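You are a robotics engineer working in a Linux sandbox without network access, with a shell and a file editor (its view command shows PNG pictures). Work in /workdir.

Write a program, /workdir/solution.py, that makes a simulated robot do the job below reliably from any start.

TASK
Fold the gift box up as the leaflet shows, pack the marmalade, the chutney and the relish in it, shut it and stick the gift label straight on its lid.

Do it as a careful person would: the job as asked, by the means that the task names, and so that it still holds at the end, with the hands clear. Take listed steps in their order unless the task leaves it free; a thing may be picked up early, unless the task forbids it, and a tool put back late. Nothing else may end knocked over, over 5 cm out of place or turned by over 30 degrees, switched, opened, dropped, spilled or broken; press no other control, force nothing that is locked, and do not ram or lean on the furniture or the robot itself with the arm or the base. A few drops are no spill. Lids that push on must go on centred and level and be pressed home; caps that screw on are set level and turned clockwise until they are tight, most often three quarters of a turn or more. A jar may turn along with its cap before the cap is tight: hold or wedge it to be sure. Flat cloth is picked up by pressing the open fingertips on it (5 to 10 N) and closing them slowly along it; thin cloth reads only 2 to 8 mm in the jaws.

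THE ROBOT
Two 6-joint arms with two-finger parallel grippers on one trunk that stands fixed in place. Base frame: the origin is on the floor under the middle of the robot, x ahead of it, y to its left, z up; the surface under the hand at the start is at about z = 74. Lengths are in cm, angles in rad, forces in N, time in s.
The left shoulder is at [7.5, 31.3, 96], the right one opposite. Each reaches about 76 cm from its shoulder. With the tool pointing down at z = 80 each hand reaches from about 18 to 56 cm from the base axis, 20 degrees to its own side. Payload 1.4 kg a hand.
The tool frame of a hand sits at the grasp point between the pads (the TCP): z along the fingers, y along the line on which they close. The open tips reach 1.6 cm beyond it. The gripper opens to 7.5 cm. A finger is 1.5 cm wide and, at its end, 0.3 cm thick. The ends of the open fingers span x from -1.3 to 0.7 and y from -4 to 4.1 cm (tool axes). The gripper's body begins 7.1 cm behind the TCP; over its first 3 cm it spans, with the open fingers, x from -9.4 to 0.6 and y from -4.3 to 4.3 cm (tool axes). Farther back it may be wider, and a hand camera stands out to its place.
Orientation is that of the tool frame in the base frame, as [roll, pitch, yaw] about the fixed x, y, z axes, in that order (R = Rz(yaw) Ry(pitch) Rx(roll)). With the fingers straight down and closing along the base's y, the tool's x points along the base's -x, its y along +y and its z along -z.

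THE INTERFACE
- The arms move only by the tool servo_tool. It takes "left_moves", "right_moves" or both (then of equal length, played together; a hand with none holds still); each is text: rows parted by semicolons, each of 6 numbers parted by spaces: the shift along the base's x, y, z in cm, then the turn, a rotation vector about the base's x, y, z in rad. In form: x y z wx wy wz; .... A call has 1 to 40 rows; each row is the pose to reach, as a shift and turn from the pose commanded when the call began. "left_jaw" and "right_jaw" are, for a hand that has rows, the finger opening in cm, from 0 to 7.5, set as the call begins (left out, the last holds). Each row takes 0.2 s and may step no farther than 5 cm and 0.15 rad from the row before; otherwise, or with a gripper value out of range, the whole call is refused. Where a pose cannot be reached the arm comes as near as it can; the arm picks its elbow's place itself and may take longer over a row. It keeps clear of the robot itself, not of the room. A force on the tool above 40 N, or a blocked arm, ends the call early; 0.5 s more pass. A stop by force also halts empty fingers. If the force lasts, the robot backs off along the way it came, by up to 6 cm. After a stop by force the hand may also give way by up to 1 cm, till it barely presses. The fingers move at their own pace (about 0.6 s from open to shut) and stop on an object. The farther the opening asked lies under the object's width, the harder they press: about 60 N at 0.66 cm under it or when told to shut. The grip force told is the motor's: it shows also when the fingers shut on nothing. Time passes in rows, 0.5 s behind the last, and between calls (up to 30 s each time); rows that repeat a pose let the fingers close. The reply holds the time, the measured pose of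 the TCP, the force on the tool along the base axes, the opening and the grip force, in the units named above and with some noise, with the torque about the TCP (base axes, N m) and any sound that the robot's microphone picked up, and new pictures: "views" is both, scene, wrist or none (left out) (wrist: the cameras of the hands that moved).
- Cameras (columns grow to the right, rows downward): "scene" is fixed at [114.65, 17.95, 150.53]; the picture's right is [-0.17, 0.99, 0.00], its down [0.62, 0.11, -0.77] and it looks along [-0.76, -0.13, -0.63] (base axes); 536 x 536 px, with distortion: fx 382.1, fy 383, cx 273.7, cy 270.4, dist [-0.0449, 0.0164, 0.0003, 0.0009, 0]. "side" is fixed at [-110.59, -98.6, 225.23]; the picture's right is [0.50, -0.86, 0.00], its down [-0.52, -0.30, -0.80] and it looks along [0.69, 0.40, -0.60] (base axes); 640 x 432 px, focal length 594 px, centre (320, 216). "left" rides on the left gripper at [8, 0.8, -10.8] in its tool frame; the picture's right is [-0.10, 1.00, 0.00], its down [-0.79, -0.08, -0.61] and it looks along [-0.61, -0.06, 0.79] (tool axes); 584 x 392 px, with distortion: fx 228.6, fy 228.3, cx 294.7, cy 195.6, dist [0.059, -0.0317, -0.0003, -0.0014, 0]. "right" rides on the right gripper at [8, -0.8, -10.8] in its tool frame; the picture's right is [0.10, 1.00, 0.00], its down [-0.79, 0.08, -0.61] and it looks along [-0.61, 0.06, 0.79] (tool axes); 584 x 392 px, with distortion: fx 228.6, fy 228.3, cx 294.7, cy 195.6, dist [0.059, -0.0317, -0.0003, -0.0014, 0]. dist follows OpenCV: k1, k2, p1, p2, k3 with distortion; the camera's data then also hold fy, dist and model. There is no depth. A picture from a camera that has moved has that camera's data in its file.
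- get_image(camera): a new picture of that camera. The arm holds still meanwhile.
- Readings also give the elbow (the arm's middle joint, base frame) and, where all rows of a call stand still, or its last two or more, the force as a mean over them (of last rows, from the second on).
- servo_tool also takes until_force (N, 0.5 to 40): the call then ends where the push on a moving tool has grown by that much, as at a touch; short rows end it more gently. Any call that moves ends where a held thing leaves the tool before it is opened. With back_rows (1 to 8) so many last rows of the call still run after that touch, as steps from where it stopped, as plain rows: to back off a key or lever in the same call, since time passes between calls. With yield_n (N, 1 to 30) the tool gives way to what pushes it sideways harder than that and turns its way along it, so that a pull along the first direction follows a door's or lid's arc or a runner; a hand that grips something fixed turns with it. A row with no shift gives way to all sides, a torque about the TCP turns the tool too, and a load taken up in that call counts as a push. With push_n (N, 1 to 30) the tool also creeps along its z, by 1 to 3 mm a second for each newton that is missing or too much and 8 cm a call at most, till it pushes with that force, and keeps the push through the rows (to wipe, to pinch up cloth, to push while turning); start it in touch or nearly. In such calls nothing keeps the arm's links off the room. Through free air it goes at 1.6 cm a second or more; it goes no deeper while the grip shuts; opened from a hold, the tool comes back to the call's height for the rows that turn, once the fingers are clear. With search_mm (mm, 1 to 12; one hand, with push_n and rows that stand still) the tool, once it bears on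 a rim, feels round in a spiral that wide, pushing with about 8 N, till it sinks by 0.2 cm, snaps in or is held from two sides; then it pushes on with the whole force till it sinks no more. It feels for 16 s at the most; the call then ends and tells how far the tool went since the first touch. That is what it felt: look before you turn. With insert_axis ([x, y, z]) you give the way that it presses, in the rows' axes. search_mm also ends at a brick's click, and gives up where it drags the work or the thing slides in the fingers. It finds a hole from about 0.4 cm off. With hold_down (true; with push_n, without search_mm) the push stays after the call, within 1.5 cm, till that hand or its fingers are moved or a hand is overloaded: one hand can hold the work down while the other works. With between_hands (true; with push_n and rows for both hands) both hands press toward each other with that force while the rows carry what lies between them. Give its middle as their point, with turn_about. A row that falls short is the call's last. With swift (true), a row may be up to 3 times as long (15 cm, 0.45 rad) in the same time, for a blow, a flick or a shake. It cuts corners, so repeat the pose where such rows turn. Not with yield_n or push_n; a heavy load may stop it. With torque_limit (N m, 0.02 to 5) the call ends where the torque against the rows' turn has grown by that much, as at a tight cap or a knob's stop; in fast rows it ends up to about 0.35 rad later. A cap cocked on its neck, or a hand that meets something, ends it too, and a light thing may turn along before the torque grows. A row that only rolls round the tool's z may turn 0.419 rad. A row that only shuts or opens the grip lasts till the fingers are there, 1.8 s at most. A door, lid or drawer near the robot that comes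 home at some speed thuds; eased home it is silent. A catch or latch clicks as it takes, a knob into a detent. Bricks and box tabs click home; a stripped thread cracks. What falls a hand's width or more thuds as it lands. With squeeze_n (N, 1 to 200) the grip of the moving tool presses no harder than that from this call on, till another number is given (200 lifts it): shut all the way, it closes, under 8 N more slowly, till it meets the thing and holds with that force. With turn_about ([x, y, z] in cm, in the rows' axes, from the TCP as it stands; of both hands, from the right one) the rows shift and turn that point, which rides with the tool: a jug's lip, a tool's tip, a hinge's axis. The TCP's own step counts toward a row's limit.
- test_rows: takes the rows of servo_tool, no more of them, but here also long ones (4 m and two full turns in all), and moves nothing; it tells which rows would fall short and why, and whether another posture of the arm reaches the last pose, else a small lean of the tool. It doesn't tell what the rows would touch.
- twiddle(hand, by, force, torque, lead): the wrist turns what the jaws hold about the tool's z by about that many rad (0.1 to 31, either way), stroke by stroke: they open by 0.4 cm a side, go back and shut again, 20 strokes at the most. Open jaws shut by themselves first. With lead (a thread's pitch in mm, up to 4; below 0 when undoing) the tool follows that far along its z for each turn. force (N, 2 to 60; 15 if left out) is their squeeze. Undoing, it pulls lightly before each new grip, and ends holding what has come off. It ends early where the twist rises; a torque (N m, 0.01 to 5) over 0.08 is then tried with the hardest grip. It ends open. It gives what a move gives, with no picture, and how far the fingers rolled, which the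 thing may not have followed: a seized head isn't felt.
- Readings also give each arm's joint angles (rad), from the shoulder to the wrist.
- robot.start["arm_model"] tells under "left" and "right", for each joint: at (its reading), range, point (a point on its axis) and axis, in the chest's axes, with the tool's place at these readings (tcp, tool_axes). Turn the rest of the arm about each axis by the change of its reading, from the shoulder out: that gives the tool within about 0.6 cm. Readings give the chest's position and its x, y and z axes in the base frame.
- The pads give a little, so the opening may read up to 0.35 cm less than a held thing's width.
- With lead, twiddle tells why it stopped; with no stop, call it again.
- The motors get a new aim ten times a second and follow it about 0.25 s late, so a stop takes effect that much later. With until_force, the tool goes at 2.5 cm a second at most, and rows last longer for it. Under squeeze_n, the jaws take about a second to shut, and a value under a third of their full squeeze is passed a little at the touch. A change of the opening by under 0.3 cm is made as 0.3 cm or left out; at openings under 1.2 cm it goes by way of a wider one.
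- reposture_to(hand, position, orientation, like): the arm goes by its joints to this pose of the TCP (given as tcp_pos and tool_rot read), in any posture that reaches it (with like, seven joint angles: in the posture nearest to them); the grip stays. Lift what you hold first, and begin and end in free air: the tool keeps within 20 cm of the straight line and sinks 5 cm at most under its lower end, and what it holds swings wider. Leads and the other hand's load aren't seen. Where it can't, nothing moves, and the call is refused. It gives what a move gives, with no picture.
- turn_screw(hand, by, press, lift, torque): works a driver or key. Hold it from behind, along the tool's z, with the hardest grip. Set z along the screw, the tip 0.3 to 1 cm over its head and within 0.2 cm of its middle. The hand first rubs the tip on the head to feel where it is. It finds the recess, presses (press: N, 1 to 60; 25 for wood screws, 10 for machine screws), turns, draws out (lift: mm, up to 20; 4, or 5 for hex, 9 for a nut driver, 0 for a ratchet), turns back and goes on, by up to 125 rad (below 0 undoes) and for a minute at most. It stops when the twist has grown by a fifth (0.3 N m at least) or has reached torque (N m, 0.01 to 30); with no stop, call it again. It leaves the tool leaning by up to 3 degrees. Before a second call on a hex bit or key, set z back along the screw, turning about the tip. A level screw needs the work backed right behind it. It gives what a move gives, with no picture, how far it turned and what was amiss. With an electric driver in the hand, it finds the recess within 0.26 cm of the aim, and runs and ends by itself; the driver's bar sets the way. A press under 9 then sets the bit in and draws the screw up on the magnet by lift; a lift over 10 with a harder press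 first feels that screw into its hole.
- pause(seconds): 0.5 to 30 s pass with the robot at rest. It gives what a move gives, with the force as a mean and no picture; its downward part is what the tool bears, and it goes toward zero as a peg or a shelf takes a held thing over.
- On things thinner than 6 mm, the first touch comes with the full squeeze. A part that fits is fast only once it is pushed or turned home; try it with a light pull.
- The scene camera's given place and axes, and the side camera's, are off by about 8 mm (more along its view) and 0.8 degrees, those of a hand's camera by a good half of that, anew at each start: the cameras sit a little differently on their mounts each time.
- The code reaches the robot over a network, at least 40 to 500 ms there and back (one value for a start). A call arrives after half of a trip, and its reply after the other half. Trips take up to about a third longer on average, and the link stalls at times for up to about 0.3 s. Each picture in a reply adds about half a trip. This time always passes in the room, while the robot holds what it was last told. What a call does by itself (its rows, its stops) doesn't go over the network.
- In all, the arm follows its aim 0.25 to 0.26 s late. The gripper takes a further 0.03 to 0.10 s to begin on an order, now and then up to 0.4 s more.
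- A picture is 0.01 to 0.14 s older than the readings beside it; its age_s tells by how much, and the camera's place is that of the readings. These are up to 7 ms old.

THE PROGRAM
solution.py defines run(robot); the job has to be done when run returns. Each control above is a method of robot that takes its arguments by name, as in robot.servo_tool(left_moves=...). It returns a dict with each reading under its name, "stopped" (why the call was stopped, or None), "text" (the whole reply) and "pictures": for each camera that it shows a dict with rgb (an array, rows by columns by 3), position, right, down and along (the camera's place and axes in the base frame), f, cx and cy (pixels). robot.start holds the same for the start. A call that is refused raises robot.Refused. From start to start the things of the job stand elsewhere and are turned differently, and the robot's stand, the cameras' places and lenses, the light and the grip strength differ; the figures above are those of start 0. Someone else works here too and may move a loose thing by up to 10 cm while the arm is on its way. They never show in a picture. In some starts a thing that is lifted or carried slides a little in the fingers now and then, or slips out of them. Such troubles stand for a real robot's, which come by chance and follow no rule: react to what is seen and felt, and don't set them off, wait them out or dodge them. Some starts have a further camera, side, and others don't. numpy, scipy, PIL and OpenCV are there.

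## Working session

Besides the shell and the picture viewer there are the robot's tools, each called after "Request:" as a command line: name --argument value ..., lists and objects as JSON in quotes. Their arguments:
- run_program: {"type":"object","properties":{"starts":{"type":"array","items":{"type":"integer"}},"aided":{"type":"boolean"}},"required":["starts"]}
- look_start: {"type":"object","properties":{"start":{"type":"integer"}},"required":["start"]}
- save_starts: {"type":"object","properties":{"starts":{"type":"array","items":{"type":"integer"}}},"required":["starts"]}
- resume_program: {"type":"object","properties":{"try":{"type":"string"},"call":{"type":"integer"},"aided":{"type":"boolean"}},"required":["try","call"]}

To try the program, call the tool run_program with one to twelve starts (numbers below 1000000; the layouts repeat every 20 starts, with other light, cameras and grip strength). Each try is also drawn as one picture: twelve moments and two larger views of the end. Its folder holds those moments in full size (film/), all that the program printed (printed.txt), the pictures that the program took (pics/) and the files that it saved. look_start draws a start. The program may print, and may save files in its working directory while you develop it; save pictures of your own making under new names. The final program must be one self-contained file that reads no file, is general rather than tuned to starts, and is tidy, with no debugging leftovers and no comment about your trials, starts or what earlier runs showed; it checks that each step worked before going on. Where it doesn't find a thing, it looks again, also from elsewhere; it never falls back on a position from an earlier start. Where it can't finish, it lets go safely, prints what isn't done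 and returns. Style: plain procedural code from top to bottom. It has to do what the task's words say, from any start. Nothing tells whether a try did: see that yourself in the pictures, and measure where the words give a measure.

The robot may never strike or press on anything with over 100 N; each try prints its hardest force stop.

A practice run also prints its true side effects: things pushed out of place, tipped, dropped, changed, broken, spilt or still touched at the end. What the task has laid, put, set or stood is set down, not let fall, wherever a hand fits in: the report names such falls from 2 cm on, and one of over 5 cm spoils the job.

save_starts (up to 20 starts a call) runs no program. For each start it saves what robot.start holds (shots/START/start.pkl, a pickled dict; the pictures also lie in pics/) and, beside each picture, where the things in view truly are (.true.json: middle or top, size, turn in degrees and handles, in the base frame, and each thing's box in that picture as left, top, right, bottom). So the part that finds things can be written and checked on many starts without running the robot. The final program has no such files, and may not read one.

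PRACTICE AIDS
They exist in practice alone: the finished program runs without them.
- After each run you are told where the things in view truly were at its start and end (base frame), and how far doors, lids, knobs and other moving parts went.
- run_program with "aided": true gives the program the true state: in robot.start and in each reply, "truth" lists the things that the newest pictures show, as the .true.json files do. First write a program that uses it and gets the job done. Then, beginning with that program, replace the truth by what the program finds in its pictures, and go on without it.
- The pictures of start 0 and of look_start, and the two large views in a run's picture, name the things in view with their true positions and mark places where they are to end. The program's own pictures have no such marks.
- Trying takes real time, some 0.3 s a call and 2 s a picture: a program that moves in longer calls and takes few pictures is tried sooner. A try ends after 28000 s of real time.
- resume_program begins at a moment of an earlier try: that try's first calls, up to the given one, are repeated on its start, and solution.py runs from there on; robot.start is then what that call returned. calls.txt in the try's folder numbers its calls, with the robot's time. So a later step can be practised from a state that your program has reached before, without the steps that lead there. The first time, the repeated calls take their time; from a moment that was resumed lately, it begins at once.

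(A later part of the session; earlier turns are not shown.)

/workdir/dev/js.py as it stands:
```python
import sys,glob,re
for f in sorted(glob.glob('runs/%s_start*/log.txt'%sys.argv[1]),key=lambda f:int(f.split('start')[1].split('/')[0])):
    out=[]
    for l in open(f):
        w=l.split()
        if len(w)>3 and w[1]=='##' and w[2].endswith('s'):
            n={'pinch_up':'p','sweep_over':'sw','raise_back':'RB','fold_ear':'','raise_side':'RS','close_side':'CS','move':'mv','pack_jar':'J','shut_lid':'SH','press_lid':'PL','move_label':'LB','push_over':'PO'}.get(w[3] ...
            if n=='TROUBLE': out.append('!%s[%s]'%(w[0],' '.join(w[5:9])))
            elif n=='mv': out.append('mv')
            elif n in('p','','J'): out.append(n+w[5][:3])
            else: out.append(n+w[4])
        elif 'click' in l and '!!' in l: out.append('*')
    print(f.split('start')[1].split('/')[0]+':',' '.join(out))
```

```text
truly, at the start (base frame, cm): gift box middle [37.4, -3.3, 74.1], turned -101.0 degrees; marmalade middle [34.5, 32.2, 76.7], turned -95.0 degrees; gift box inside top [37.8, -3.4, 74.3], turned -101.0 degrees; chutney middle [42.7, 32.8, 76.7], turned -86.0 degrees; relish middle [50.8, 33.3, 76.7], turned -77.0 degrees; gift label middle [40.7, -38.0, 81.5], turned -62.0 degrees; gift box right front ear middle [26.5, -13.3, 74.1], turned to -0.0 degrees (shut 90.0, open 0.0); gift box front wall middle [28.7, -1.5, 74.1], turned to 0.0 degrees (shut 90.0, open 0.0); gift box right outer wall middle [34.8, -16.1, 74.1], turned to -0.0 degrees (shut 90.0, open 0.0); gift box right wall top middle [34.1, -19.6, 74.1], turned to 0.0 degrees (shut 90.0, open 0.0); gift box right inner wall middle [33.4, -23.1, 74.1], turned to 0.0 degrees (shut 90.0, open 0.0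); gift box left front ear middle [31.2, 10.2, 74.1], turned to -0.0 degrees (shut 90.0, open 0.0); gift box right back ear middle [43.6, -16.8, 74.1], turned to 0.0 degrees (shut 90.0, open 0.0); gift box back wall middle [46.2, -5.0, 74.1], turned to -0.0 degrees (shut 90.0, open 0.0); gift box left outer wall middle [40.0, 9.6, 74.1], turned to -0.0 degrees (shut 90.0, open 0.0); jar tray middle [42.7, 32.8, 74.6], turned -86.0 degrees
truly, at the end (base frame, cm): gift box middle [37.1, -13.1, 74.1], turned -81.0 degrees; marmalade middle [34.5, 32.2, 76.7], turned -95.0 degrees; gift box inside top [37.5, -13.0, 74.3], turned -81.0 degrees; chutney middle [42.7, 32.8, 76.7], turned -86.0 degrees; relish middle [50.8, 33.3, 76.7], turned -77.0 degrees; gift label middle [40.7, -38.0, 81.5], turned -62.0 degrees; gift box left lid wing middle [43.7, -0.8, 85.6], turned to -0.7 degrees (shut 90.0, open 0.0); gift box right lid wing middle [47.0, -22.8, 85.6], turned to -0.0 degrees (shut 90.0, open 0.0); gift box left wall top middle [35.6, -3.7, 80.7], turned to 81.0 degrees (shut 90.0, open 0.0); gift box tuck flap middle [49.3, -11.2, 92.9], turned to -6.0 degrees (shut 90.0, open 0.0); gift box right inner wall middle [39.3, -27.7, 81.4], turned to 73.0 degrees (shut 90.0, open 0.0); gift box lid middle [45.3, -11.8, 85.6], turned to -23.8 degrees (shut 90.0, open 0.0); gift box left back ear middle [38.9, -3.2, 77.4], turned to 89.5 degrees (shut 90.0, open 0.0); gift box left inner wall middle [35.7, -4.0, 77.6], turned to 98.3 degrees (shut 90.0, open 0.0); gift box left outer wall middle [35.6, -3.3, 77.4], turned to 89.6 degrees (shut 90.0, open 0.0); gift box left front ear middle [32.4, -4.2, 77.4], turned to 89.5 degrees (shut 90.0, open 0.0)
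truly, parts that move: gift box right front ear turns from 90 (shut) to 0 (open) degrees: -0 at the start, -5.2 to 164.1 on the way, 88.9 at the end; gift box front wall turns from 90 (shut) to 0 (open) degrees: 0 at the start, 0 to 137.5 on the way, 87.7 at the end; gift box right outer wall turns from 90 (shut) to 0 (open) degrees: -0 at the start, -0.1 to 91.2 on the way, 35.9 at the end; gift box right wall top turns from 90 (shut) to 0 (open) degrees: 0 at the start, -10.8 to 80.1 on the way, -3.4 at the end; gift box right inner wall turns from 90 (shut) to 0 (open) degrees: 0 at the start, 0 to 150.2 on the way, 73 at the end; gift box left front ear turns from 90 (shut) to 0 (open) degrees: -0 at the start, -5.2 to 170.3 on the way, 89.5 at the end; gift box right back ear turns from 90 (shut) to 0 (open) degrees: 0 at the start, -1.3 to 149.6 on the way, 81.5 at the end; gift box back wall turns from 90 (shut) to 0 (open) degrees: -0 at the start, -0 to 92.4 on the way, 87.5 at the end
cal 1.41 n=11
GAVE UP a step has failed again and again ['TROUBLE the wall is not in the hand', 'close_side l ']
real 2353 cpu 133 jobs 40

start 12: the program ran to its end; ended at 869 s after 489 calls; force stops 1, the hardest at 41 N; side effects: none; picture: runs/107_start12/film.png
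truly, at the start (base frame, cm): gift box middle [24.7, 4.0, 74.1], turned -110.0 degrees; marmalade middle [47.4, 36.8, 76.7], turned 74.0 degrees; gift box inside top [25.1, 3.8, 74.3], turned -110.0 degrees; chutney middle [39.3, 37.9, 76.7], turned 83.0 degrees; relish middle [31.2, 38.9, 76.7], turned 92.0 degrees; gift label middle [45.4, -35.0, 81.5], turned -40.0 degrees; label feeder middle [48.0, -31.9, 77.7], turned -40.0 degrees; jar tray middle [39.3, 37.9, 74.6], turned 83.0 degrees; gift box right inner wall middle [17.8, -15.0, 74.1], turned to 0.0 degrees (shut 90.0, open 0.0); gift box right lid wing middle [37.5, -12.5, 74.1], turned to 0.0 degrees (shut 90.0, open 0.0); gift box right back ear middle [28.9, -10.3, 74.1], turned to 0.0 degrees (shut 90.0, open 0.0); gift box right wall top middle [19.0, -11.7, 74.1], turned to -0.0 degrees (shut 90.0, open 0.0); gift box right outer wall middle [20.2, -8.4, 74.1], turned to -0.0 degrees (shut 90.0, open 0.0); gift box left inner wall middle [31.7, 22.9, 74.1], turned to 0.0 degrees (shut 90.0, open 0.0); gift box lid middle [41.3, -2.1, 74.1], turned to -0.0 degrees (shut 90.0, open 0.0); gift box tuck flap middle [49.2, -5.0, 74.1], turned to -0.0 degrees (shut 90.0, open 0.0)
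truly, at the end (base frame, cm): gift box middle [41.1, 0.7, 75.8], turned -87.0 degrees; marmalade middle [47.4, 36.8, 76.7], turned 74.0 degrees; gift box inside top [41.5, 0.7, 75.8], turned -87.0 degrees; chutney middle [39.3, 37.9, 76.7], turned 83.0 degrees; relish middle [31.2, 38.9, 76.7], turned 92.0 degrees; gift label middle [45.4, -35.0, 81.5], turned -40.0 degrees; gift box left inner wall middle [42.6, 13.9, 83.1], turned to 98.5 degrees (shut 90.0, open 0.0); gift box right wall top middle [43.4, -13.1, 80.9], turned to 48.8 degrees (shut 90.0, open 0.0); gift box right inner wall middle [43.7, -10.0, 82.3], turned to 60.4 degrees (shut 90.0, open 0.0); gift box left wall top middle [41.7, 15.3, 80.5], turned to -21.1 degrees (shut 90.0, open 0.0); gift box right front ear middle [38.9, -9.2, 80.4], turned to 84.2 degrees (shut 90.0, open 0.0); gift box right outer wall middle [42.5, -11.1, 78.2], turned to 50.2 degrees (shut 90.0, open 0.0); gift box left front ear middle [37.8, 10.1, 80.4], turned to 87.6 degrees (shut 90.0, open 0.0); gift box right back ear middle [47.4, -8.8, 78.1], turned to 80.8 degrees (shut 90.0, open 0.0); gift box left outer wall middle [41.1, 12.8, 78.1], turned to 47.1 degrees (shut 90.0, open 0.0); gift box left back ear middle [46.3, 11.0, 78.1], turned to 78.8 degrees (shut 90.0, open 0.0)
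truly, parts that move: gift box right inner wall turns from 90 (shut) to 0 (open) degrees: 0 at the start, 0 to 109.3 on the way, 60.4 at the end; gift box right lid wing turns from 90 (shut) to 0 (open) degrees: 0 at the start, 0 to 0.2 on the way, 0.2 at the end; gift box right back ear turns from 90 (shut) to 0 (open) degrees: 0 at the start, -1.4 to 149.4 on the way, 80.8 at the end; gift box right wall top turns from 90 (shut) to 0 (open) degrees: -0 at the start, -0 to 96.3 on the way, 48.8 at the end; gift box right outer wall turns from 90 (shut) to 0 (open) degrees: -0 at the start, -0.1 to 90.4 on the way, 50.2 at the end; gift box left inner wall turns from 90 (shut) to 0 (open) degrees: 0 at the start, -0.1 to 162.9 on the way, 98.5 at the end; gift box lid turns from 90 (shut) to 0 (open) degrees: -0 at the start, -47.4 to 11.7 on the way, -21.1 at the end; gift box tuck flap turns from 90 (shut) to 0 (open) degrees: -0 at the start, -12.4 to 88.7 on the way, -12.4 at the end
cal 0.98 n=12
GAVE UP the box is not to be made out ['close_side r ', 'TROUBLE a move ended early: stopped in row 10 (left hand): the force on the tool passed its limit at 41 N (the readings are from after the stop); the commanded pose is now the measured one']
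real 1825 cpu 108 jobs 21

start 13: the program ran to its end; ended at 1191 s after 499 calls; force stops 1, the hardest at 42 N; side effects: none; picture: runs/107_start13/film.png
truly, at the start (base frame, cm): gift box middle [34.3, -11.3, 74.1], turned -110.0 degrees; marmalade middle [59.9, 27.4, 76.7], turned 163.0 degrees; gift box inside top [34.7, -11.4, 74.3], turned -110.0 degrees; chutney middle [58.7, 19.2, 76.7], turned 172.0 degrees; relish middle [57.6, 11.1, 76.7], turned -179.0 degrees; gift label middle [36.0, -45.7, 81.5], turned -113.0 degrees; gift box front wall middle [26.0, -8.2, 74.1], turned to 0.0 degrees (shut 90.0, open 0.0); gift box right outer wall middle [29.7, -23.5, 74.1], turned to -0.0 degrees (shut 90.0, open 0.0); gift box right front ear middle [21.9, -19.5, 74.1], turned to -0.0 degrees (shut 90.0, open 0.0); gift box back wall middle [42.7, -14.4, 74.1], turned to -0.0 degrees (shut 90.0, open 0.0); gift box right wall top middle [28.5, -26.9, 74.1], turned to 0.0 degrees (shut 90.0, open 0.0); gift box right back ear middle [38.3, -25.6, 74.1], turned to 0.0 degrees (shut 90.0, open 0.0); gift box left front ear middle [30.2, 3.0, 74.1], turned to -0.0 degrees (shut 90.0, open 0.0); gift box left outer wall middle [38.8, 1.0, 74.1], turned to -0.0 degrees (shut 90.0, open 0.0); gift box right inner wall middle [27.3, -30.2, 74.1], turned to 0.0 degrees (shut 90.0, open 0.0); gift box left back ear middle [46.7, -3.1, 74.1], turned to 0.0 degrees (shut 90.0, open 0.0)
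truly, at the end (base frame, cm): gift box middle [30.7, 9.2, 78.5], turned -117.0 degrees; marmalade middle [59.9, 27.4, 76.7], turned 163.0 degrees; gift box inside top [31.1, 9.0, 78.3], turned -117.0 degrees; chutney middle [58.7, 19.2, 76.7], turned 172.0 degrees; relish middle [57.6, 11.1, 76.7], turned -179.0 degrees; gift label middle [36.0, -45.7, 81.5], turned -113.0 degrees; gift box left inner wall middle [41.9, 18.6, 83.0], turned to 90.2 degrees (shut 90.0, open 0.0); gift box left front ear middle [35.4, 17.6, 83.7], turned to 86.5 degrees (shut 90.0, open 0.0); gift box left wall top middle [40.6, 21.0, 81.3], turned to -5.7 degrees (shut 90.0, open 0.0); gift box left outer wall middle [37.8, 19.4, 79.9], turned to 41.0 degrees (shut 90.0, open 0.0); gift box left back ear middle [40.4, 15.3, 77.4], turned to 82.4 degrees (shut 90.0, open 0.0); gift box front wall middle [29.4, 9.8, 85.4], turned to 78.4 degrees (shut 90.0, open 0.0); gift box left lid wing middle [49.4, 12.2, 75.8], turned to -0.6 degrees (shut 90.0, open 0.0); gift box right lid wing middle [39.4, -7.6, 75.9], turned to 1.2 degrees (shut 90.0, open 0.0); gift box right inner wall middle [30.7, -3.2, 83.0], turned to 60.8 degrees (shut 90.0, open 0.0); gift box back wall middle [36.7, 6.2, 75.0], turned to 67.7 degrees (shut 90.0, open 0.0)
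truly, parts that move: gift box front wall turns from 90 (shut) to 0 (open) degrees: 0 at the start, 0 to 136.9 on the way, 78.4 at the end; gift box right outer wall turns from 90 (shut) to 0 (open) degrees: -0 at the start, -0 to 90.4 on the way, 86.5 at the end; gift box right front ear turns from 90 (shut) to 0 (open) degrees: -0 at the start, -4.3 to 166.4 on the way, 88.7 at the end; gift box back wall turns from 90 (shut) to 0 (open) degrees: -0 at the start, -0.1 to 91.1 on the way, 67.7 at the end; gift box right wall top turns from 90 (shut) to 0 (open) degrees: 0 at the start, -0.5 to 98.8 on the way, 42.1 at the end; gift box right back ear turns from 90 (shut) to 0 (open) degrees: 0 at the start, -1.3 to 152.1 on the way, 89.2 at the end; gift box left front ear turns from 90 (shut) to 0 (open) degrees: -0 at the start, -4.3 to 164 on the way, 86.5 at the end; gift box left outer wall turns from 90 (shut) to 0 (open) degrees: -0 at the start, -0 to 90.6 on the way, 41 at the end
cal 1.39 n=12
GAVE UP the box is not to be made out ['close_side r ', 'TROUBLE a move ended early: stopped in row 10 (left hand): the force on the tool passed its limit at 42 N (the readings are from after the stop); the commanded pose is now the measured one']
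real 2212 cpu 93 jobs 21

start 14: the program ran to its end; ended at 1190 s after 682 calls; force stops 4, the hardest at 50 N; side effects: jam box right side is still touched; jam box right inner is still touched; picture: runs/107_start14/film.png
truly, at the start (base frame, cm): gift box middle [30.4, -12.1, 74.1], turned -81.0 degrees; marmalade middle [30.3, 23.7, 76.7], turned -45.0 degrees; gift box inside top [30.8, -12.0, 74.3], turned -81.0 degrees; chutney middle [35.1, 30.3, 76.7], turned -36.0 degrees; relish middle [40.0, 37.0, 76.7], turned -27.0 degrees; gift label middle [41.0, -46.2, 81.5], turned -101.0 degrees; jar tray middle [35.1, 30.3, 74.6], turned -36.0 degrees; gift box left inner wall middle [27.1, 7.9, 74.1], turned to 0.0 degrees (shut 90.0, open 0.0); gift box left wall top middle [27.6, 4.4, 74.1], turned to 0.0 degrees (shut 90.0, open 0.0); gift box left back ear middle [37.0, 1.2, 74.1], turned to 0.0 degrees (shut 90.0, open 0.0); gift box front wall middle [21.6, -13.5, 74.1], turned to 0.0 degrees (shut 90.0, open 0.0); gift box left outer wall middle [28.2, 0.9, 74.1], turned to -0.0 degrees (shut 90.0, open 0.0); gift box left front ear middle [19.8, -1.7, 74.1], turned to -0.0 degrees (shut 90.0, open 0.0); gift box left lid wing middle [46.0, 1.8, 74.1], turned to 0.0 degrees (shut 90.0, open 0.0); gift box back wall middle [39.2, -10.6, 74.1], turned to -0.0 degrees (shut 90.0, open 0.0); gift box right front ear middle [23.7, -25.3, 74.1], turned to -0.0 degrees (shut 90.0, open 0.0)
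truly, at the end (base frame, cm): gift box middle [51.0, -17.5, 87.0], turned -160.0 degrees; marmalade middle [30.3, 23.7, 76.7], turned -45.0 degrees; gift box inside top [51.1, -17.8, 86.7], turned -160.0 degrees; chutney middle [35.1, 30.3, 76.7], turned -36.0 degrees; relish middle [40.0, 37.0, 76.7], turned -27.0 degrees; gift label middle [41.0, -46.2, 81.5], turned -101.0 degrees; gift box right front ear middle [42.8, -22.3, 91.4], turned to 89.6 degrees (shut 90.0, open 0.0); gift box right outer wall middle [42.9, -23.7, 88.5], turned to 90.0 degrees (shut 90.0, open 0.0); gift box right inner wall middle [44.8, -23.5, 88.6], turned to 84.9 degrees (shut 90.0, open 0.0); gift box right wall top middle [44.3, -26.5, 89.7], turned to 72.7 degrees (shut 90.0, open 0.0); gift box front wall middle [51.4, -18.1, 93.5], turned to 87.8 degrees (shut 90.0, open 0.0); gift box back wall middle [52.7, -22.4, 82.9], turned to 87.9 degrees (shut 90.0, open 0.0); gift box right lid wing middle [45.3, -34.3, 84.7], turned to 0.1 degrees (shut 90.0, open 0.0); gift box lid middle [55.7, -30.4, 84.4], turned to -16.9 degrees (shut 90.0, open 0.0); gift box left inner wall middle [60.7, -17.2, 88.0], turned to 90.4 degrees (shut 90.0, open 0.0); gift box left wall top middle [62.1, -19.8, 89.3], turned to 89.0 degrees (shut 90.0, open 0.0)
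truly, parts that move: gift box left inner wall turns from 90 (shut) to 0 (open) degrees: 0 at the start, 0 to 99.9 on the way, 90.4 at the end; gift box left wall top turns from 90 (shut) to 0 (open) degrees: 0 at the start, 0 to 98.2 on the way, 89 at the end; gift box left back ear turns from 90 (shut) to 0 (open) degrees: 0 at the start, -1.3 to 149.5 on the way, 89.5 at the end; gift box front wall turns from 90 (shut) to 0 (open) degrees: 0 at the start, 0 to 139.7 on the way, 87.8 at the end; gift box left outer wall turns from 90 (shut) to 0 (open) degrees: -0 at the start, -0.1 to 90.5 on the way, 89.6 at the end; gift box left front ear turns from 90 (shut) to 0 (open) degrees: -0 at the start, -9.6 to 150.5 on the way, 89.5 at the end; gift box left lid wing turns from 90 (shut) to 0 (open) degrees: 0 at the start, -0.7 to 0 on the way, -0.7 at the end; gift box back wall turns from 90 (shut) to 0 (open) degrees: -0 at the start, -0 to 91.2 on the way, 87.9 at the end
cal 1.46 n=12
GAVE UP the box is not to be made out ['close_side r ', 'TROUBLE a move ended early: stopped in row 10 (left hand): the force on the tool passed its limit at 41 N (the readings are from after the stop); the commanded pose is now the measured one']
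real 2420 cpu 121 jobs 34
```

```bash
cd /workdir && python3 dev/js.py 107
```

```text
0: pli pri mv pfro pfro pfro swl ptuc ptuc RBr lfe lbe rbe rbe mv rfe RSl CSl * mv RSr CSr !478[move ended early: stopped]
1: pri mv pli pli pli pli pfro pfro pfro swr ptuc RBr lfe lbe rfe rbe mv RSl mv CSl * RSr CSr !495[move ended early: stopped]
5: pli pri pfro pfro swr swr ptuc ptuc RBl lfe rfe mv lbe rbe RSl CSl *
6: pli pri pfro pfro swl mv ptuc RBl lbe rfe rbe mv lfe !270[left hand finds no] lfe RSl CSl * RSr CSr !411[move ended early: stopped]
7: pli pri ptuc pfro ptuc pfro RBr mv swl lfe lbe rfe rbe RSl CSl * RSr !367[move ended early: stopped] RSr !383[move ended early: stopped] RSr !399[move ended early: stopped] RSr !415[move ended early: stopped] RSr CSr !466[move ended early: stopped]
8: pli pri pfro pfro swl mv ptuc ptuc RBl lbe rfe rbe mv lfe RSl !316[move ended early: stopped] RSl !332[move ended early: stopped] RSl !348[move ended early: stopped] RSr CSr * RSl !444[move ended early: stopped] RSl !460[move ended early: stopped] RSl !476[move ended early: stopped] RSl !492[move ended early: stopped] RSl
9: pli pri pfro pfro swl ptuc ptuc mv RBl lfe lbe rfe rbe RSr mv mv CSr * mv RSl CSl !453[move ended early: stopped] *
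10: pli pri pfro pfro pfro swl ptuc ptuc ptuc RBl lfe !244[box has been moved] lbe rfe rbe rbe mv lfe RSl CSl * RSr CSr !480[move ended early: stopped]
11: pli pri pfro swl mv ptuc ptuc RBr lfe lbe rbe rbe rbe rbe rbe mv rfe !351[move ended early: stopped] rfe !361[move ended early: stopped] rfe RSr CSr * mv RSl CSl !515[move ended early: stopped] * CSl !533[wall is not in] CSl !548[wall is not in] CSl !563[wall is not in] CSl !578[wall is not in] CSl !593[wall is not in] CSl !608[wall is not in] CSl
12: pli pli pli mv pri ptuc mv pfro pfro swr RBl lbe rfe rbe mv lfe RSl CSl * RSr CSr !456[move ended early: stopped]
13: pli pri pri pri pri pri pfro pfro swl ptuc RBr lfe lbe rbe mv rfe RSl CSl * RSr CSr !463[move ended early: stopped]
14: pri mv pli ptuc ptuc mv pfro pfro pfro RBl pfro pfro mv pfro pfro swr lfe lbe rfe rbe mv mv RSl CSl * !499[move ended early: stopped] mv CSl RSr !582[move ended early: stopped] RSr !598[move ended early: stopped] RSr CSr !649[move ended early: stopped]
```

```bash
cd /workdir && sed -n 215,447p src/g_fold.py
```

```text
def attitude_chain(spares):
    """The cheapest smooth chain of attitudes through stations; each of spares gives the room at its station for the attitudes wanted."""
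    turns = np.zeros((len(ATTITUDES), 1))
    chains, costs, least = np.zeros((1, 0), int), np.zeros(1), np.full(1, 9.0)
    for spare_at in spares:
        spare = spare_at(turns.min(1) < 0.5)
        total = costs + np.where(turns < 0.5, 2 * turns ** 2, 1e9)
        kept = np.argsort(total.min(1) + tightness(spare))[:np.clip((spare > -1).sum(), 1, 300)]
        before = total.argmin(1)[kept]
        chains, costs, least = np.c_[chains[before], kept], total[kept, before] + tightness(spare[kept]), np.minimum(least[before], spare[kept])
        turns = np.arccos(np.clip((ATTITUDES.reshape(-1, 9) @ ATTITUDES[kept].reshape(-1, 9).T - 1) / 2, -1, 1))
    best = np.argmin(costs + len(spares) * tightness(least))
    return least[best], ATTITUDES[chains[best]]


def push_plan(hand, name, end, course, alone=True):
    """The start, the way there and the way back for a fingertip that folds an upright panel. For each angle, course gives the point of the flat blank on whose back it bears, and the other folds that yield meanwhile."""
    rest, back = S['folds'][name], rest_after(name, end)
    angles, sense = np.linspace(rest, end, int(abs(end - rest) / 18) + 2), np.sign(end - rest)

    def step(finger, R, angle, torque=0, gap=0):
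        point, folds = course(angle)
        touched = min(PANELS, key=lambda panel: outside(PANELS[panel].corners, np.array(point)))
        T, radius = panel_frames({name: angle, **folds})[touched], (point - PANELS[name].hinge[:2]) @ PANELS[name].out[:2]
        reach = 0.3 + np.abs(T[:3, 2] @ R)[..., :2] @ [0.3, 0.15 * (finger == 0)]
        nail = NAIL + 2.65 * finger * EY
        at = apply(T, [*point, CARD / 2]) - np.multiply.outer(reach + gap + CARD / 2, sense * T[:3, 2])
        return Step(placed(R, at, nail), 5 * abs(finger), torque / radius * T[:3, 2], nail, {name: angle, **folds}, () if gap else (touched,))

    def room(finger, angle, gap, wanted):
        spare = slack_of_reachable(hand, step(finger, ATTITUDES, angle, gap=gap), wanted, alone)
        spare, bearing, folds = np.minimum(spare, 4 * spare), step(finger, ATTITUDES, angle), course(angle)[1]
        for sway in [{fold: folds[fold] + off} for fold in folds for off in (-7, 7)] or [{}]:
            spare = np.minimum(spare, slack_of_reachable(hand, bearing._replace(folds={name: angle, **sway}), spare > -0.25, alone))
        return spare
    plans = []
    for finger in (0, 1, -1):
        plans.append(attitude_chain([partial(room, finger, angle, np.interp(angle, [50, 110], [1.5, 0.8])) for angle in angles]) + (finger,))
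        if plans[-1][0] > 0.1:
            break
    spare, chain, finger = max(plans, key=lambda plan: plan[0])
    steps = [step(finger, R, angle, resistance(name, angle)) for R, angle in zip(chain, angles)]
    say('push %d' % finger, hand, spare, steps[0], steps[len(steps) // 2], steps[-1])
    if spare < -0.4:
        raise Trouble('the %s hand has no room to fold the %s' % (hand, name))
    way = [(R, angle) for R, angle in zip(chain, angles) if sense * (angle - back) > -18][::-1]
    return (step(finger, chain[0], rest, gap=1.5), steps,
            [step(finger, R, angle, sense * max(sense * resistance(name, angle, end), 0)) for R, angle in way] + [step(finger, *way[-1], gap=0.8)])


def push_over(hand, name, end, course):
    start, forth, back = push_plan(hand, name, end, course)
    hold_for(hand, [([start] + forth, 0)], ON_BASE + [(0, 13)])
    move({hand: forth[:4]}, pace=0.6, rest=0); show(hand)
    move({hand: forth[4:]}, pace=0.6, rest=2); show(hand)
    move({hand: back}, spin=0.06, rest=0)
    note_fold(name, end)


def fold_ear(hand, name):
    """The finger bears low and far out, for a new crease is stiffer than the wall's; the wall first rises under the push and then sags."""
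    wall = PANELS[name].parent
    rest, now, most = S['folds'][name], S['folds'][wall], min(S['most'][wall], 77)
    risen = most + 10 if rest < 40 else now

    def course(angle):
        lean = np.interp((angle - rest) / (157 - rest), [0, 0.15, 0.5, 1], [now, risen, risen - 3, most - 11])
        return (PANELS[wall].hinge[0] + PANELS[wall].out[0] * 2.1 / np.sin(lean * DEG), np.interp(angle, [60, 110], [13.5, 13]) * SIDE[hand]), {wall: lean}
    push_over(hand, name, 157, course)


def push_back_wall(hand):
    push_over(hand, 'back', 146, lambda _: ((11, 6 * SIDE[hand]), {}))


def raise_side(hand):
    """Slips a finger under the front edge of a side's inner wall and swings the whole side up, without bending it any further."""
    outer, inner, s = hand + ' outer', hand + ' inner', SIDE[hand]
    jaw, end = 5.5, 94

    def plan(tilt, yaw):
        R = S['box'][:3, :3] @ turn(EZ, -s * yaw * DEG) @ turn(EY, -tilt * DEG) @ turn(EZ, s * np.pi / 2) @ DOWN

        def step(angle, bend=0, ahead=0.6, up=0):
            folds = {outer: angle, inner: S['folds'][inner] + bend}
            edge = apply(panel_frames(folds)[inner], [-5.15, s * np.interp(angle, [0, 60], [22, 21]), 0])
            point = np.array([0.6, -np.sign(R[2, 1]) * jaw / 2, 1.6 - np.interp(angle, [20, 60], [under / -R[2, 2], 2.4])])
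            return Step(placed(R, edge + S['box'][:3, :3] @ [ahead, 0, up], point), jaw, ZERO, point, folds, (inner,))
        return ([step(start, 0, -2, 3), step(start, 0, -2), step(start)] + [step(angle, 16) for angle in np.linspace(start + 5, end, 7)]
                + [step(angle, 8) for angle in (70, 55)] + [step(38), step(36, 0, -3)])
    start, under = S['folds'][outer], min(apply(panel_frames()[inner], [0, s * 22, 0])[2] - TABLE - 0.35, 1.5)
    choices = [(tilt, yaw) for tilt in (42, 47, 52) for yaw in range(-24, 25, 8)]
    rated = best_plans(hand, [plan(*choice) for choice in choices], [0.01 * abs(yaw) - 0.02 * tilt for tilt, yaw in choices], 'raise its side')
    steps = hold_for(hand, rated, ON_BASE)
    for k in range(1, 10, 2):
        move({hand: steps[k:k + 2]}, pace=0.5)
    show(hand)
    move({hand: steps[11:]}, pace=0.5)
    note_fold(outer, end - 12)


def wall_grip(name, stance, angle, jaw, out=0, down=0):
    """The step in which the fingers reach over a wall from its top."""
    place, lean, flip = stance
    frame, double = crease(name), name.endswith('outer')
    tip = apply(frame, folded(angle) @ [3.3 + out, place, 0.33 * double])
    return Step(placed(across(frame, angle - 90, lean, flip), tip, TIP), jaw, -down * EZ, TIP, {name: angle}, tuple(panel for panel in PANELS if panel.split()[0] == name.split()[0] and 'wing' not in panel))


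def carry_box(hand, target):
    """Takes the box by the finished wall on the hand's side, slides it to a pose and keeps hold of it there."""
    start = S['box']

    def plan(stance):
        steps = [wall_grip(hand + ' outer', stance, 90, *part) for part in [(4, 5), (4, 0), (0, 0, 1.5)]]
        return steps + [steps[-1]._replace(pose=box @ inv(start) @ steps[-1].pose, folds={'box': box}) for box in (between(start, target, t) for t in (0.33, 0.67, 1))]
    choices = stances((-2, 0, 2), 42)
    steps = best_plans(hand, [plan(stance) for stance in choices], [0.005 * abs(stance[1]) for stance in choices], 'take the box')[0][0]
    approach({hand: steps})
    move({hand: steps[1:2]})
    set_jaw(hand, 0, 1, squeeze_n=30)
    check(0.4 < opening(hand) < 1.6, 'the wall is not in the hand'); probe(hand, 'wall')
    move({hand: steps[2:] + [steps[-1]._replace(force=-7 * EZ)]})
    note_box(target)


def ear_hold(hand):
    """Steps that lay a finger's back edge across the back ear of the hand's side and draw the back wall upright by it, till the other finger bears on the front ear."""
    ears, s = (hand + ' back ear', hand + ' front ear'), SIDE[hand]

    def plan(lean, swing):
        R = across(crease('front'), 0, s * lean, -s) @ turn(unit([1, 0, -1]), s * swing * DEG)
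        jaw = 2.8 * np.cos(swing * DEG) - 1
        edge = np.array([-1.8, -s * (jaw / 2 + 0.3), 0.25])

        def step(part, down=0, ahead=0, inward=0, height=0):
            folds = {name: S['folds'][name] + part * (end - S['folds'][name]) for name, end in [('back', 92), (ears[0], 90)]}
            at = apply(panel_frames(folds)[ears[0]], [10.9, 13.6 * s, CARD / 2])
            return Step(placed(R, at + height * EZ, edge), jaw, S['box'][:3, :3] @ [-ahead, -s * inward, -down], edge, {**folds, 'front': 90, 'lid': min(S['folds']['lid'], -1)}, ears)
        return [step(0, height=2.5), step(0), step(0, 7)] + [step(part, 7, 1.5) for part in (0.2, 0.4, 0.6, 0.8, 1)] + [step(1, 8, 4.5), step(1, 17, 1, 1.5)]
    choices = [(lean, swing) for lean in range(18, 43, 6) for swing in (0, 10, 20, 30)]
    return best_plans(hand, [plan(*choice) for choice in choices], [0.01 * (swing - lean) for lean, swing in choices], 'hold the walls up')[0][0]


def hold_walls_up(hand):
    """Sets the front and back walls upright and keeps them so with one hand."""
    helper, drawing = other(hand), ear_hold(hand)
    rest = S['folds']['front']
    plans = [[wall_grip('front', stance, *part) for part in [(rest, 4.5, 5), (rest, 4.5), (91, 0), (91, 3), (91, 3, 5)]] for stance in stances((3 * SIDE[hand], 4.5 * SIDE[hand]))]
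    room = np.array([min(arms_slack(bodies(helper, steps[k]), bodies(hand, drawing[-1])) for k in (2, 4)) for steps in plans])
    steps = best_plans(helper, plans, 3 * tightness(room / 3), 'take the front wall')[0][0]
    approach({helper: steps})
    move({helper: steps[1:2]})
    set_jaw(helper, 0, 1, squeeze_n=30)
    move({helper: steps[2:3]})
    S['folds']['front'] = 90
    travel({hand: drawing})
    move({hand: drawing[1:3]}, pace=0.4); probe(hand, 'landed')
    move({hand: drawing[3:]}, pace=0.4); probe(hand, 'drawn')
    S['folds'].update({'back': 90, hand + ' back ear': 90})
    set_jaw(helper, 3, 1, squeeze_n=200)
    move({helper: steps[4:]}, rest=0)


def roll_over(hand):
    """Takes the half-raised side between the open fingers from outside, pushes it upright and turns its inner wall down. Then the hand grips both walls and leans inward, which shears the inner one down till its tabs click."""
    outer, top, inner = (hand + part for part in (' outer', ' top', ' inner'))
    frame, touch = crease(outer), (outer, top, inner, hand + ' front ear', hand + ' back ear')
    bent, firm = np.interp(roll(hand), [35, 90], [0, 1]), locked(other(hand))
    clear = apply(inv(frame) @ panel_frames()[inner], [0, 20.2 * SIDE[hand], -1.6]) + [3.1 + 2.5 * bent, 0, -3.1 - bent]

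    def plan(first, last, lean, flip):
        def step(out, height, tilt, jaw, wall=90, rolled=180, push=0, down=0):
            point, place = np.array([0, -flip * max(jaw, 0.95) / 2, 1.6]), np.interp(rolled, [110, 140], [first, last])
            folds = {outer: wall, top: rolled / 2, inner: rolled / 2} if wall else None
            return Step(placed(across(frame, tilt, lean, flip), apply(frame, [out, place, height]), point), jaw, -push * frame[:3, 0] - down * EZ, point, folds, touch if wall else ())
        return [step(*clear[::2], -45, 4.4, 0, 0), step(5.5, 4.6 - bent, -45, 4.4, 70, 25, 1), step(2.8, 5 - bent, -45, 4.4, 82, 25, 1.5), step(0.9, 5.1 - bent / 2, -42, 4.4, 90, 50, 3, 2),
                step(0.5, 5 - bent / 2, -25, 4.4, 90, 85, 2.5, 2), step(0.4, 4.6 - bent / 2, -10, 4.4, 90, 110, 2, 3), step(0.4, 3.5, -4, 4.4, 90, 140, 1.5, 4), step(0.14, 3.7, 0, 0, down=2),
                step(0.35, 5.5, 0, 1.4), step(0.14, 5.5, 0, 0)] + [step(0.14, 5.2, tilt, 0, down=9) for tilt in (18, 25 + 7 * firm)] + [step(1.2, 5.5, 10, 4), step(1.2, 9, 0, 4)]
    choices = [(first, last, lean, flip) for first, last in [(0, 0), (0, 1.5), (0, -1.5), (1, -1), (-1, 1)] for lean in range(-42, 43, 6) for flip in (1, -1)]
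    steps = best_plans(hand, [plan(*choice) for choice in choices], [0.004 * abs(lean) + 0.03 * abs(first - last) for first, last, lean, _ in choices], 'roll its side over', firm)[0][0]
    travel({hand: steps})
    move({hand: steps[1:7]}, pace=0.4); show(hand)
    check(lag(hand)[2] > -1.5, 'the fingers are caught on top of the wall')
    S['clicks'] = 0
    move({hand: steps[7:8]}, rest=3); probe(hand)
    if firm:
        park(other(hand))
    for step in 4 * steps[8:12]:
        if not S['clicks']:
            move({hand: [step]}, rest=1 + 2 * (step.jaw != S[hand]['goal'].jaw)); probe(hand)
    show(hand)
    set_jaw(hand, 4, 1)
    move({hand: steps[12:]}, spin=0.07, rest=0)
    S['folds'].update(steps[-1].folds)


def raise_back(hand):
    """Takes the lid's flap, and by it swings the lid and the back wall as far over as there is room."""
    course = [dict(back=a, tuck=b) for a, b in [(20, 70), (50, 45), (80, 20), (110, -10), (142, -48), (153, -60), (130, -35), (105, -15), (85, 0)]]
    take_up(hand, 'tuck', SIDE[hand] * np.array([0, 3, 5.5]), [folds for folds in course if folds['back'] < 150 or box_room(S['box'][None], folds) > 0.3], ON_FLAP)
    S['folds'].update(back=68, lid=8, tuck=-16)


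def bend_lid_back(hand, places=(6, 3, 0)):
    """Pushes the lid out of the way, as near to the hand that holds the box as there is room, so that the box doesn't turn."""
    try:
        start, forth, back = push_plan(hand, 'lid', -50, lambda _: ((21.5, -places[0] * SIDE[hand]), {}), False)
    except Trouble:
        if not places[1:]:
            raise
        return bend_lid_back(hand, places[1:])
    travel({hand: [start]})
    move({hand: forth}, pace=0.6); show(hand)
    move({hand: back}, spin=0.06, rest=0)
    note_fold('lid', -50)


def close_side(hand):
    """Rolls a half-raised side over the ears, while the other hand keeps the walls upright and the box in its place."""
    holder = other(hand)
    if locked(holder):
        carry_box(holder, S['box'])
    else:
        hold_walls_up(holder)
    if S['folds']['lid'] > -8:
        bend_lid_back(hand)
    survey([hand])
    check(min(S['folds']['front'], S['folds']['back']) > 80, 'the walls are not upright')
    roll_over(hand)
```

```bash
cd /workdir && ./lg 107 6 260 | tail -22; cat src/k_job.py
```

```text
368 hold l 0.59 (-0.0 4.4 0.3 z-0-3-9 x+1+9-3)
372 glance 0.57 [0.11 0.26] [-0.03 0.24]
378 at [-4.63 -12.17 10.8 ] lag [0.08 -0.14 0.09] rot [-0. -0. -1.] F [4. 3. 0.] gap 5.53 0.1
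379 38 -0 6 (-0.1 -0.1 1) ri=24(13) ro=70(0) tilt 0
390 ## > q0.49 38 -0 6 (-0.0 -0.1 0) lbe=82(90) lfe=83(90) li=94(90) rbe=84(80) ri=23(13) TRUE li=87 lfe=90
390 ## 728s close_side r 
390 take the box l 1.90 (-2.0 9.5 3.4 z+2+0-9 x-9-0-2)
394 glance 0.47 [-0.12 0.01]
396 wall at [-1.94 9.03 3.45] lag [-0.06 0.46 -0.01] rot [1. 0. -0.] F [-1. -1. 2.] gap 0.88 37.1
402 ## > q0.51 38 -0 6 (0.1 -0.1 -0) lbe=84(90) lfe=104(90) TRUE lfe=90 lbe=90
402 roll its side over r 0.98 (0.0 -13.8 6.3 z+4+6-6 x-8+3-3)
405 at [-0.12 -9.49 3.37] lag [0.12 -0.73 0.27] rot [-2. -0. 0.] F [-3. -4. 3.] gap 4.44 0.9
406 38 0 6 (-0.1 0.3 1) rbe=90(83) ri=44(22) ro=90(41) rt=87(0) tilt 0
407 at [-0.08 -9.11 3.56] lag [0.08 -0.85 0.28] rot [-2. -1. 0.] F [-1. -0. -0.] gap 1.89 56.4
409 !! stopped stopped in row 11 (left hand): the force on the tool passed its limit at 42 N (the readings are from
411 ## 773s TROUBLE a move ended early: stopped in row 11 (left hand): the force on the tool passed its limit at 42 N (the readings are from after the stop); the commanded pose is now the measured one
420 ## > q0.06 40 1 3 (1.5 1.4 -3) back=91(86) front=105(88) lbe=97(90) lw=-24(0) lid=0(-19) rbe=98(83) rfe=99(88) ri=7(22) ro=49(41) TRUE li=131 lt=31 ri=65 rt=60 ro=83 rfe=89 rbe=89 tilt 23 off 0.6 1.9 -6.9
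421 !! stopped stopped in row 6 (right hand): the held thing left the tool; the commanded pose is now the measured 
430 ## > q0.06 56 3 6 (18.2 1.4 0) back=81(86) front=104(88) lw=6(0) lid=76(-19) rbe=76(83) ri=28(22) ro=65(41) rw=37(0) tuck=-0(-4) TRUE li=118 lt=62 ri=53 rt=52 front=88 lw=-2 back=87 ro=-39 tilt 44 off 9.8 -0.8 -8.8
437 ## > q0.04 42 13 40 (5.3 13.2 34) back=101(86) front=105(88) lbe=-60(90) lid=-40(-19) rfe=71(88) ri=41(22) ro=59(41) rw=-9(0) tuck=3(-4) TRUE li=118 lt=62 lbe=90 rt=52 front=88 back=87 lid=-20 rfe=87 tilt 47 off 2.1 3.7 19.0
444 ## > q0.04 54 14 2 (17.2 12.5 -3) front=115(88) lfe=95(90) lid=-15(-19) ri=-0(22) ro=50(41) tuck=-27(-4) TRUE li=118 lt=61 lfe=90 front=88 lid=-20 tilt 61 off 7.5 3.5 -33.6
444 {'reposture_to': (54, 69), 'servo_tool': (216, 1324), 'left': (44, 60), 'right': (40, 45), 'scene': (58, 75), 'side': (32, 31)}
# ---------------------------------------------------------------- finding room for each job

# What a hand does, with which further arguments, and where the box (x, y, degrees) stands well for the left hand to do it, and what that hand had best be able to do there next.
Job = namedtuple('Job', 'do hand args home then', defaults=(park,))
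PLACES = np.mgrid[24:51:2, -24:25:3, -48:49:8].reshape(3, -1).T


def either(do, home, *args):
    return [Job(do, hand, args, home) for hand in SIDE]


def rehearse(caution, *actions):
    """Tells whether there is room for some actions, by going through them in thought."""
    real = dict(S)
    S.update(deepcopy({key: real[key] for key in ('left', 'right', 'folds', 'worn', 'blocks')}), robot=None, caution=caution)
    try:
        for action in actions:
            action()
        return True
    except Trouble as trouble:
        real['why'] = str(trouble)
        return False
    finally:
        S.clear()
        S.update(real)


def actions(job):
    S['retry'] = S['tries'][job[:3]]
    return partial(job.do, job.hand, *job.args), survey, partial(job.then, job.hand)


def box_room(poses, changes=None):
    """How far the card is from the things about it, for a stack of poses of the box."""
    rims = [apply(frame, np.c_[corners, 0 * corners[:, 0]]) for name, frame in panel_frames({**(changes or {}), 'box': np.eye(4)}).items() for corners in [edge_samples(PANELS[name].corners, 2.5, 0, 0)[0]]]
    points = apply(poses, np.concatenate(rims))
    return np.min([block_distance(block, points).min(-1) for name, block in [*S['blocks'].items(), (None, TRUNK[0])] if name not in JARS or not packed(name)], 0)


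def relocate(hand, target):
    if locked(hand) and S['folds']['lid'] < 20:
        carry_box(hand, target)
    else:
        slide_box(target)


def find_place(jobs):
    """A way to move the box to where one of the jobs can be done."""
    here = np.array([*S['box'][:2, 3], heading(S['box']) / DEG])
    places, least = PLACES, min(1, box_room(S['box'][None])[0] - 0.2)
    for part, room in [(1, 1.5), (0.5, least), (0.25, least), (0.75, least), (0.1, least)]:
        x, y, yaw = (here + part * (places - here)).T
        places = places[box_room(pose(turn(EZ, yaw * DEG), np.c_[x, y, 0 * x + TABLE])) > room]

    def distance(place):
        return np.linalg.norm((places - place) * [1.2, 0.5, 0.25], axis=1)
    hands = sorted(SIDE, key=locked, reverse=True)[:max(1, sum(map(locked, SIDE)))]
    for caution, count in [(0.8, 20), (0.1, 60)] * bool(len(places)):
        costs = np.array([distance(np.multiply(job.home, [1, SIDE[job.hand], SIDE[job.hand]])) + 0.4 * distance(here) for job in jobs])
        for n in range(count):
            row, column = np.unravel_index(costs.argmin(), costs.shape)
            job, target = jobs[row], on_table(*places[column] * [1, 1, DEG])
            costs[row] += 20 * np.exp(-distance(places[column]) / 2)
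            if rehearse(caution, partial(note_box, target), survey, *actions(job)):
                for hand in hands:
                    if rehearse(0, partial(relocate, hand, target)):
                        note('move %s c%.1f n%d' % (places[column], caution, n))
                        return partial(relocate, hand, target)


def next_action(jobs):
    """One of the jobs, or else a move of the box to where one can be done."""
    for job in sorted(jobs, key=lambda job: S['tries'][job[:3]] // 3):
        if rehearse(0, *actions(job)):
            note('%s %s %s' % (job.do.__name__, job.hand[0], short(job.args[0]) if job.args else ''))
            return job[:3], actions(job)[0]
    log('no room:', S['why'])
    if action := find_place(jobs):
        return jobs[0][:2], action
    if any(job.then != park for job in jobs):
        return next_action([job._replace(then=park) for job in jobs])
    raise Trouble('there is no room on the table to go on')


def work(jobs):
    """Takes one step toward getting a job done, and looks at the outcome."""
    key, action = next_action(jobs)
    S['tries'][key] += 1
    check(S['tries'][key] < 8, 'a step has failed again and again')
    try:
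        action()
    except Trouble as trouble:
        note('TROUBLE %s' % trouble)
        for hand in SIDE:
            S[hand]['laden'] = False
    survey()


# ---------------------------------------------------------------- the job

def tried(do):
    return any(key[0] == do and len(key) > 2 for key in S['tries'])


def wall_jobs():
    folds, jobs = S['folds'], []
    if folds['front'] < 9 + 7 * tried(sweep_over):
        jobs += either(pinch_up, (41, 2, 5), 'front', (-6, -3, 3, 6))
    elif S['most']['front'] < 62:
        jobs += either(sweep_over, (42, 0, -5), 'front', (-6, -3, 3, 6), 148)
    if folds['back'] < 15 and folds['tuck'] < 10 + 6 * tried(raise_back):
        jobs += either(pinch_up, (33, 0, 30), 'tuck', (-5.5, -3, 0, 3, 5.5))
    elif folds['back'] < 15:
        jobs += either(raise_back, (33, 0, 30))
    elif S['most']['back'] < 52:
        jobs += either(push_back_wall, (38, 0, 15))
    return jobs


def side_jobs():
    sides = [hand for hand in SIDE if not locked(hand)]
    ears = [Job(fold_ear, hand, (name,), (40, 0, 0)) for hand in sides for name in (hand + ' front ear', hand + ' back ear') if S['most'][name] < 72 or S['folds'][name] < 62]
    raised = [Job(close_side, hand, (), (39, -6, 4) if len(sides) == 2 else (42, -4, -3)) for hand in sides if S['folds'][hand + ' outer'] > 24]
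    return ears or raised or [Job(raise_side, hand, (), (40, -8, -3), close_side) for hand in sides]


def fold_box():
    while jobs := [Job(pinch_up, hand, (hand + ' inner', (-1, 0, 1)), (34, 0, 0)) for hand in SIDE if roll(hand) < 9 and S['folds']['back'] + S['folds']['front'] < 20]:
        work(jobs)
    while jobs := wall_jobs() or side_jobs():
        work(jobs)


def pack_jars():
    for name, spot in zip(JARS, [(1, -5.1), (-0.4, 0), (1, 5.1)]):
        while not packed(name):
            work(either(pack_jar, (38, 3, 0), name, spot))


def press_lid(hand):
    start, forth, _ = push_plan(hand, 'lid', 91, lambda _: ((21.5, 0), {}), False)
    approach({hand: [start] + forth})
    move({hand: forth + [forth[-1]._replace(force=-8 * EZ)]}, pace=0.5); show(hand)
    S['folds'].update({'lid': 91, 'tuck': 90})


def shut_box():
    while S['folds']['lid'] < 87:
        work(either(press_lid, (38, 0, 0)) if S['folds']['lid'] + S['folds']['tuck'] > 160 else either(shut_lid, (37, 0, 0)))


def move_label(hand):
    take_label(hand)
    stick_label(hand)


def label_box():
    while not (labelled() if S['robot'] else S.get('stuck')):
        work(either(move_label, (40, 0, -20)))


def main():
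    for step in (fold_box, pack_jars, shut_box, label_box):
        step()
```

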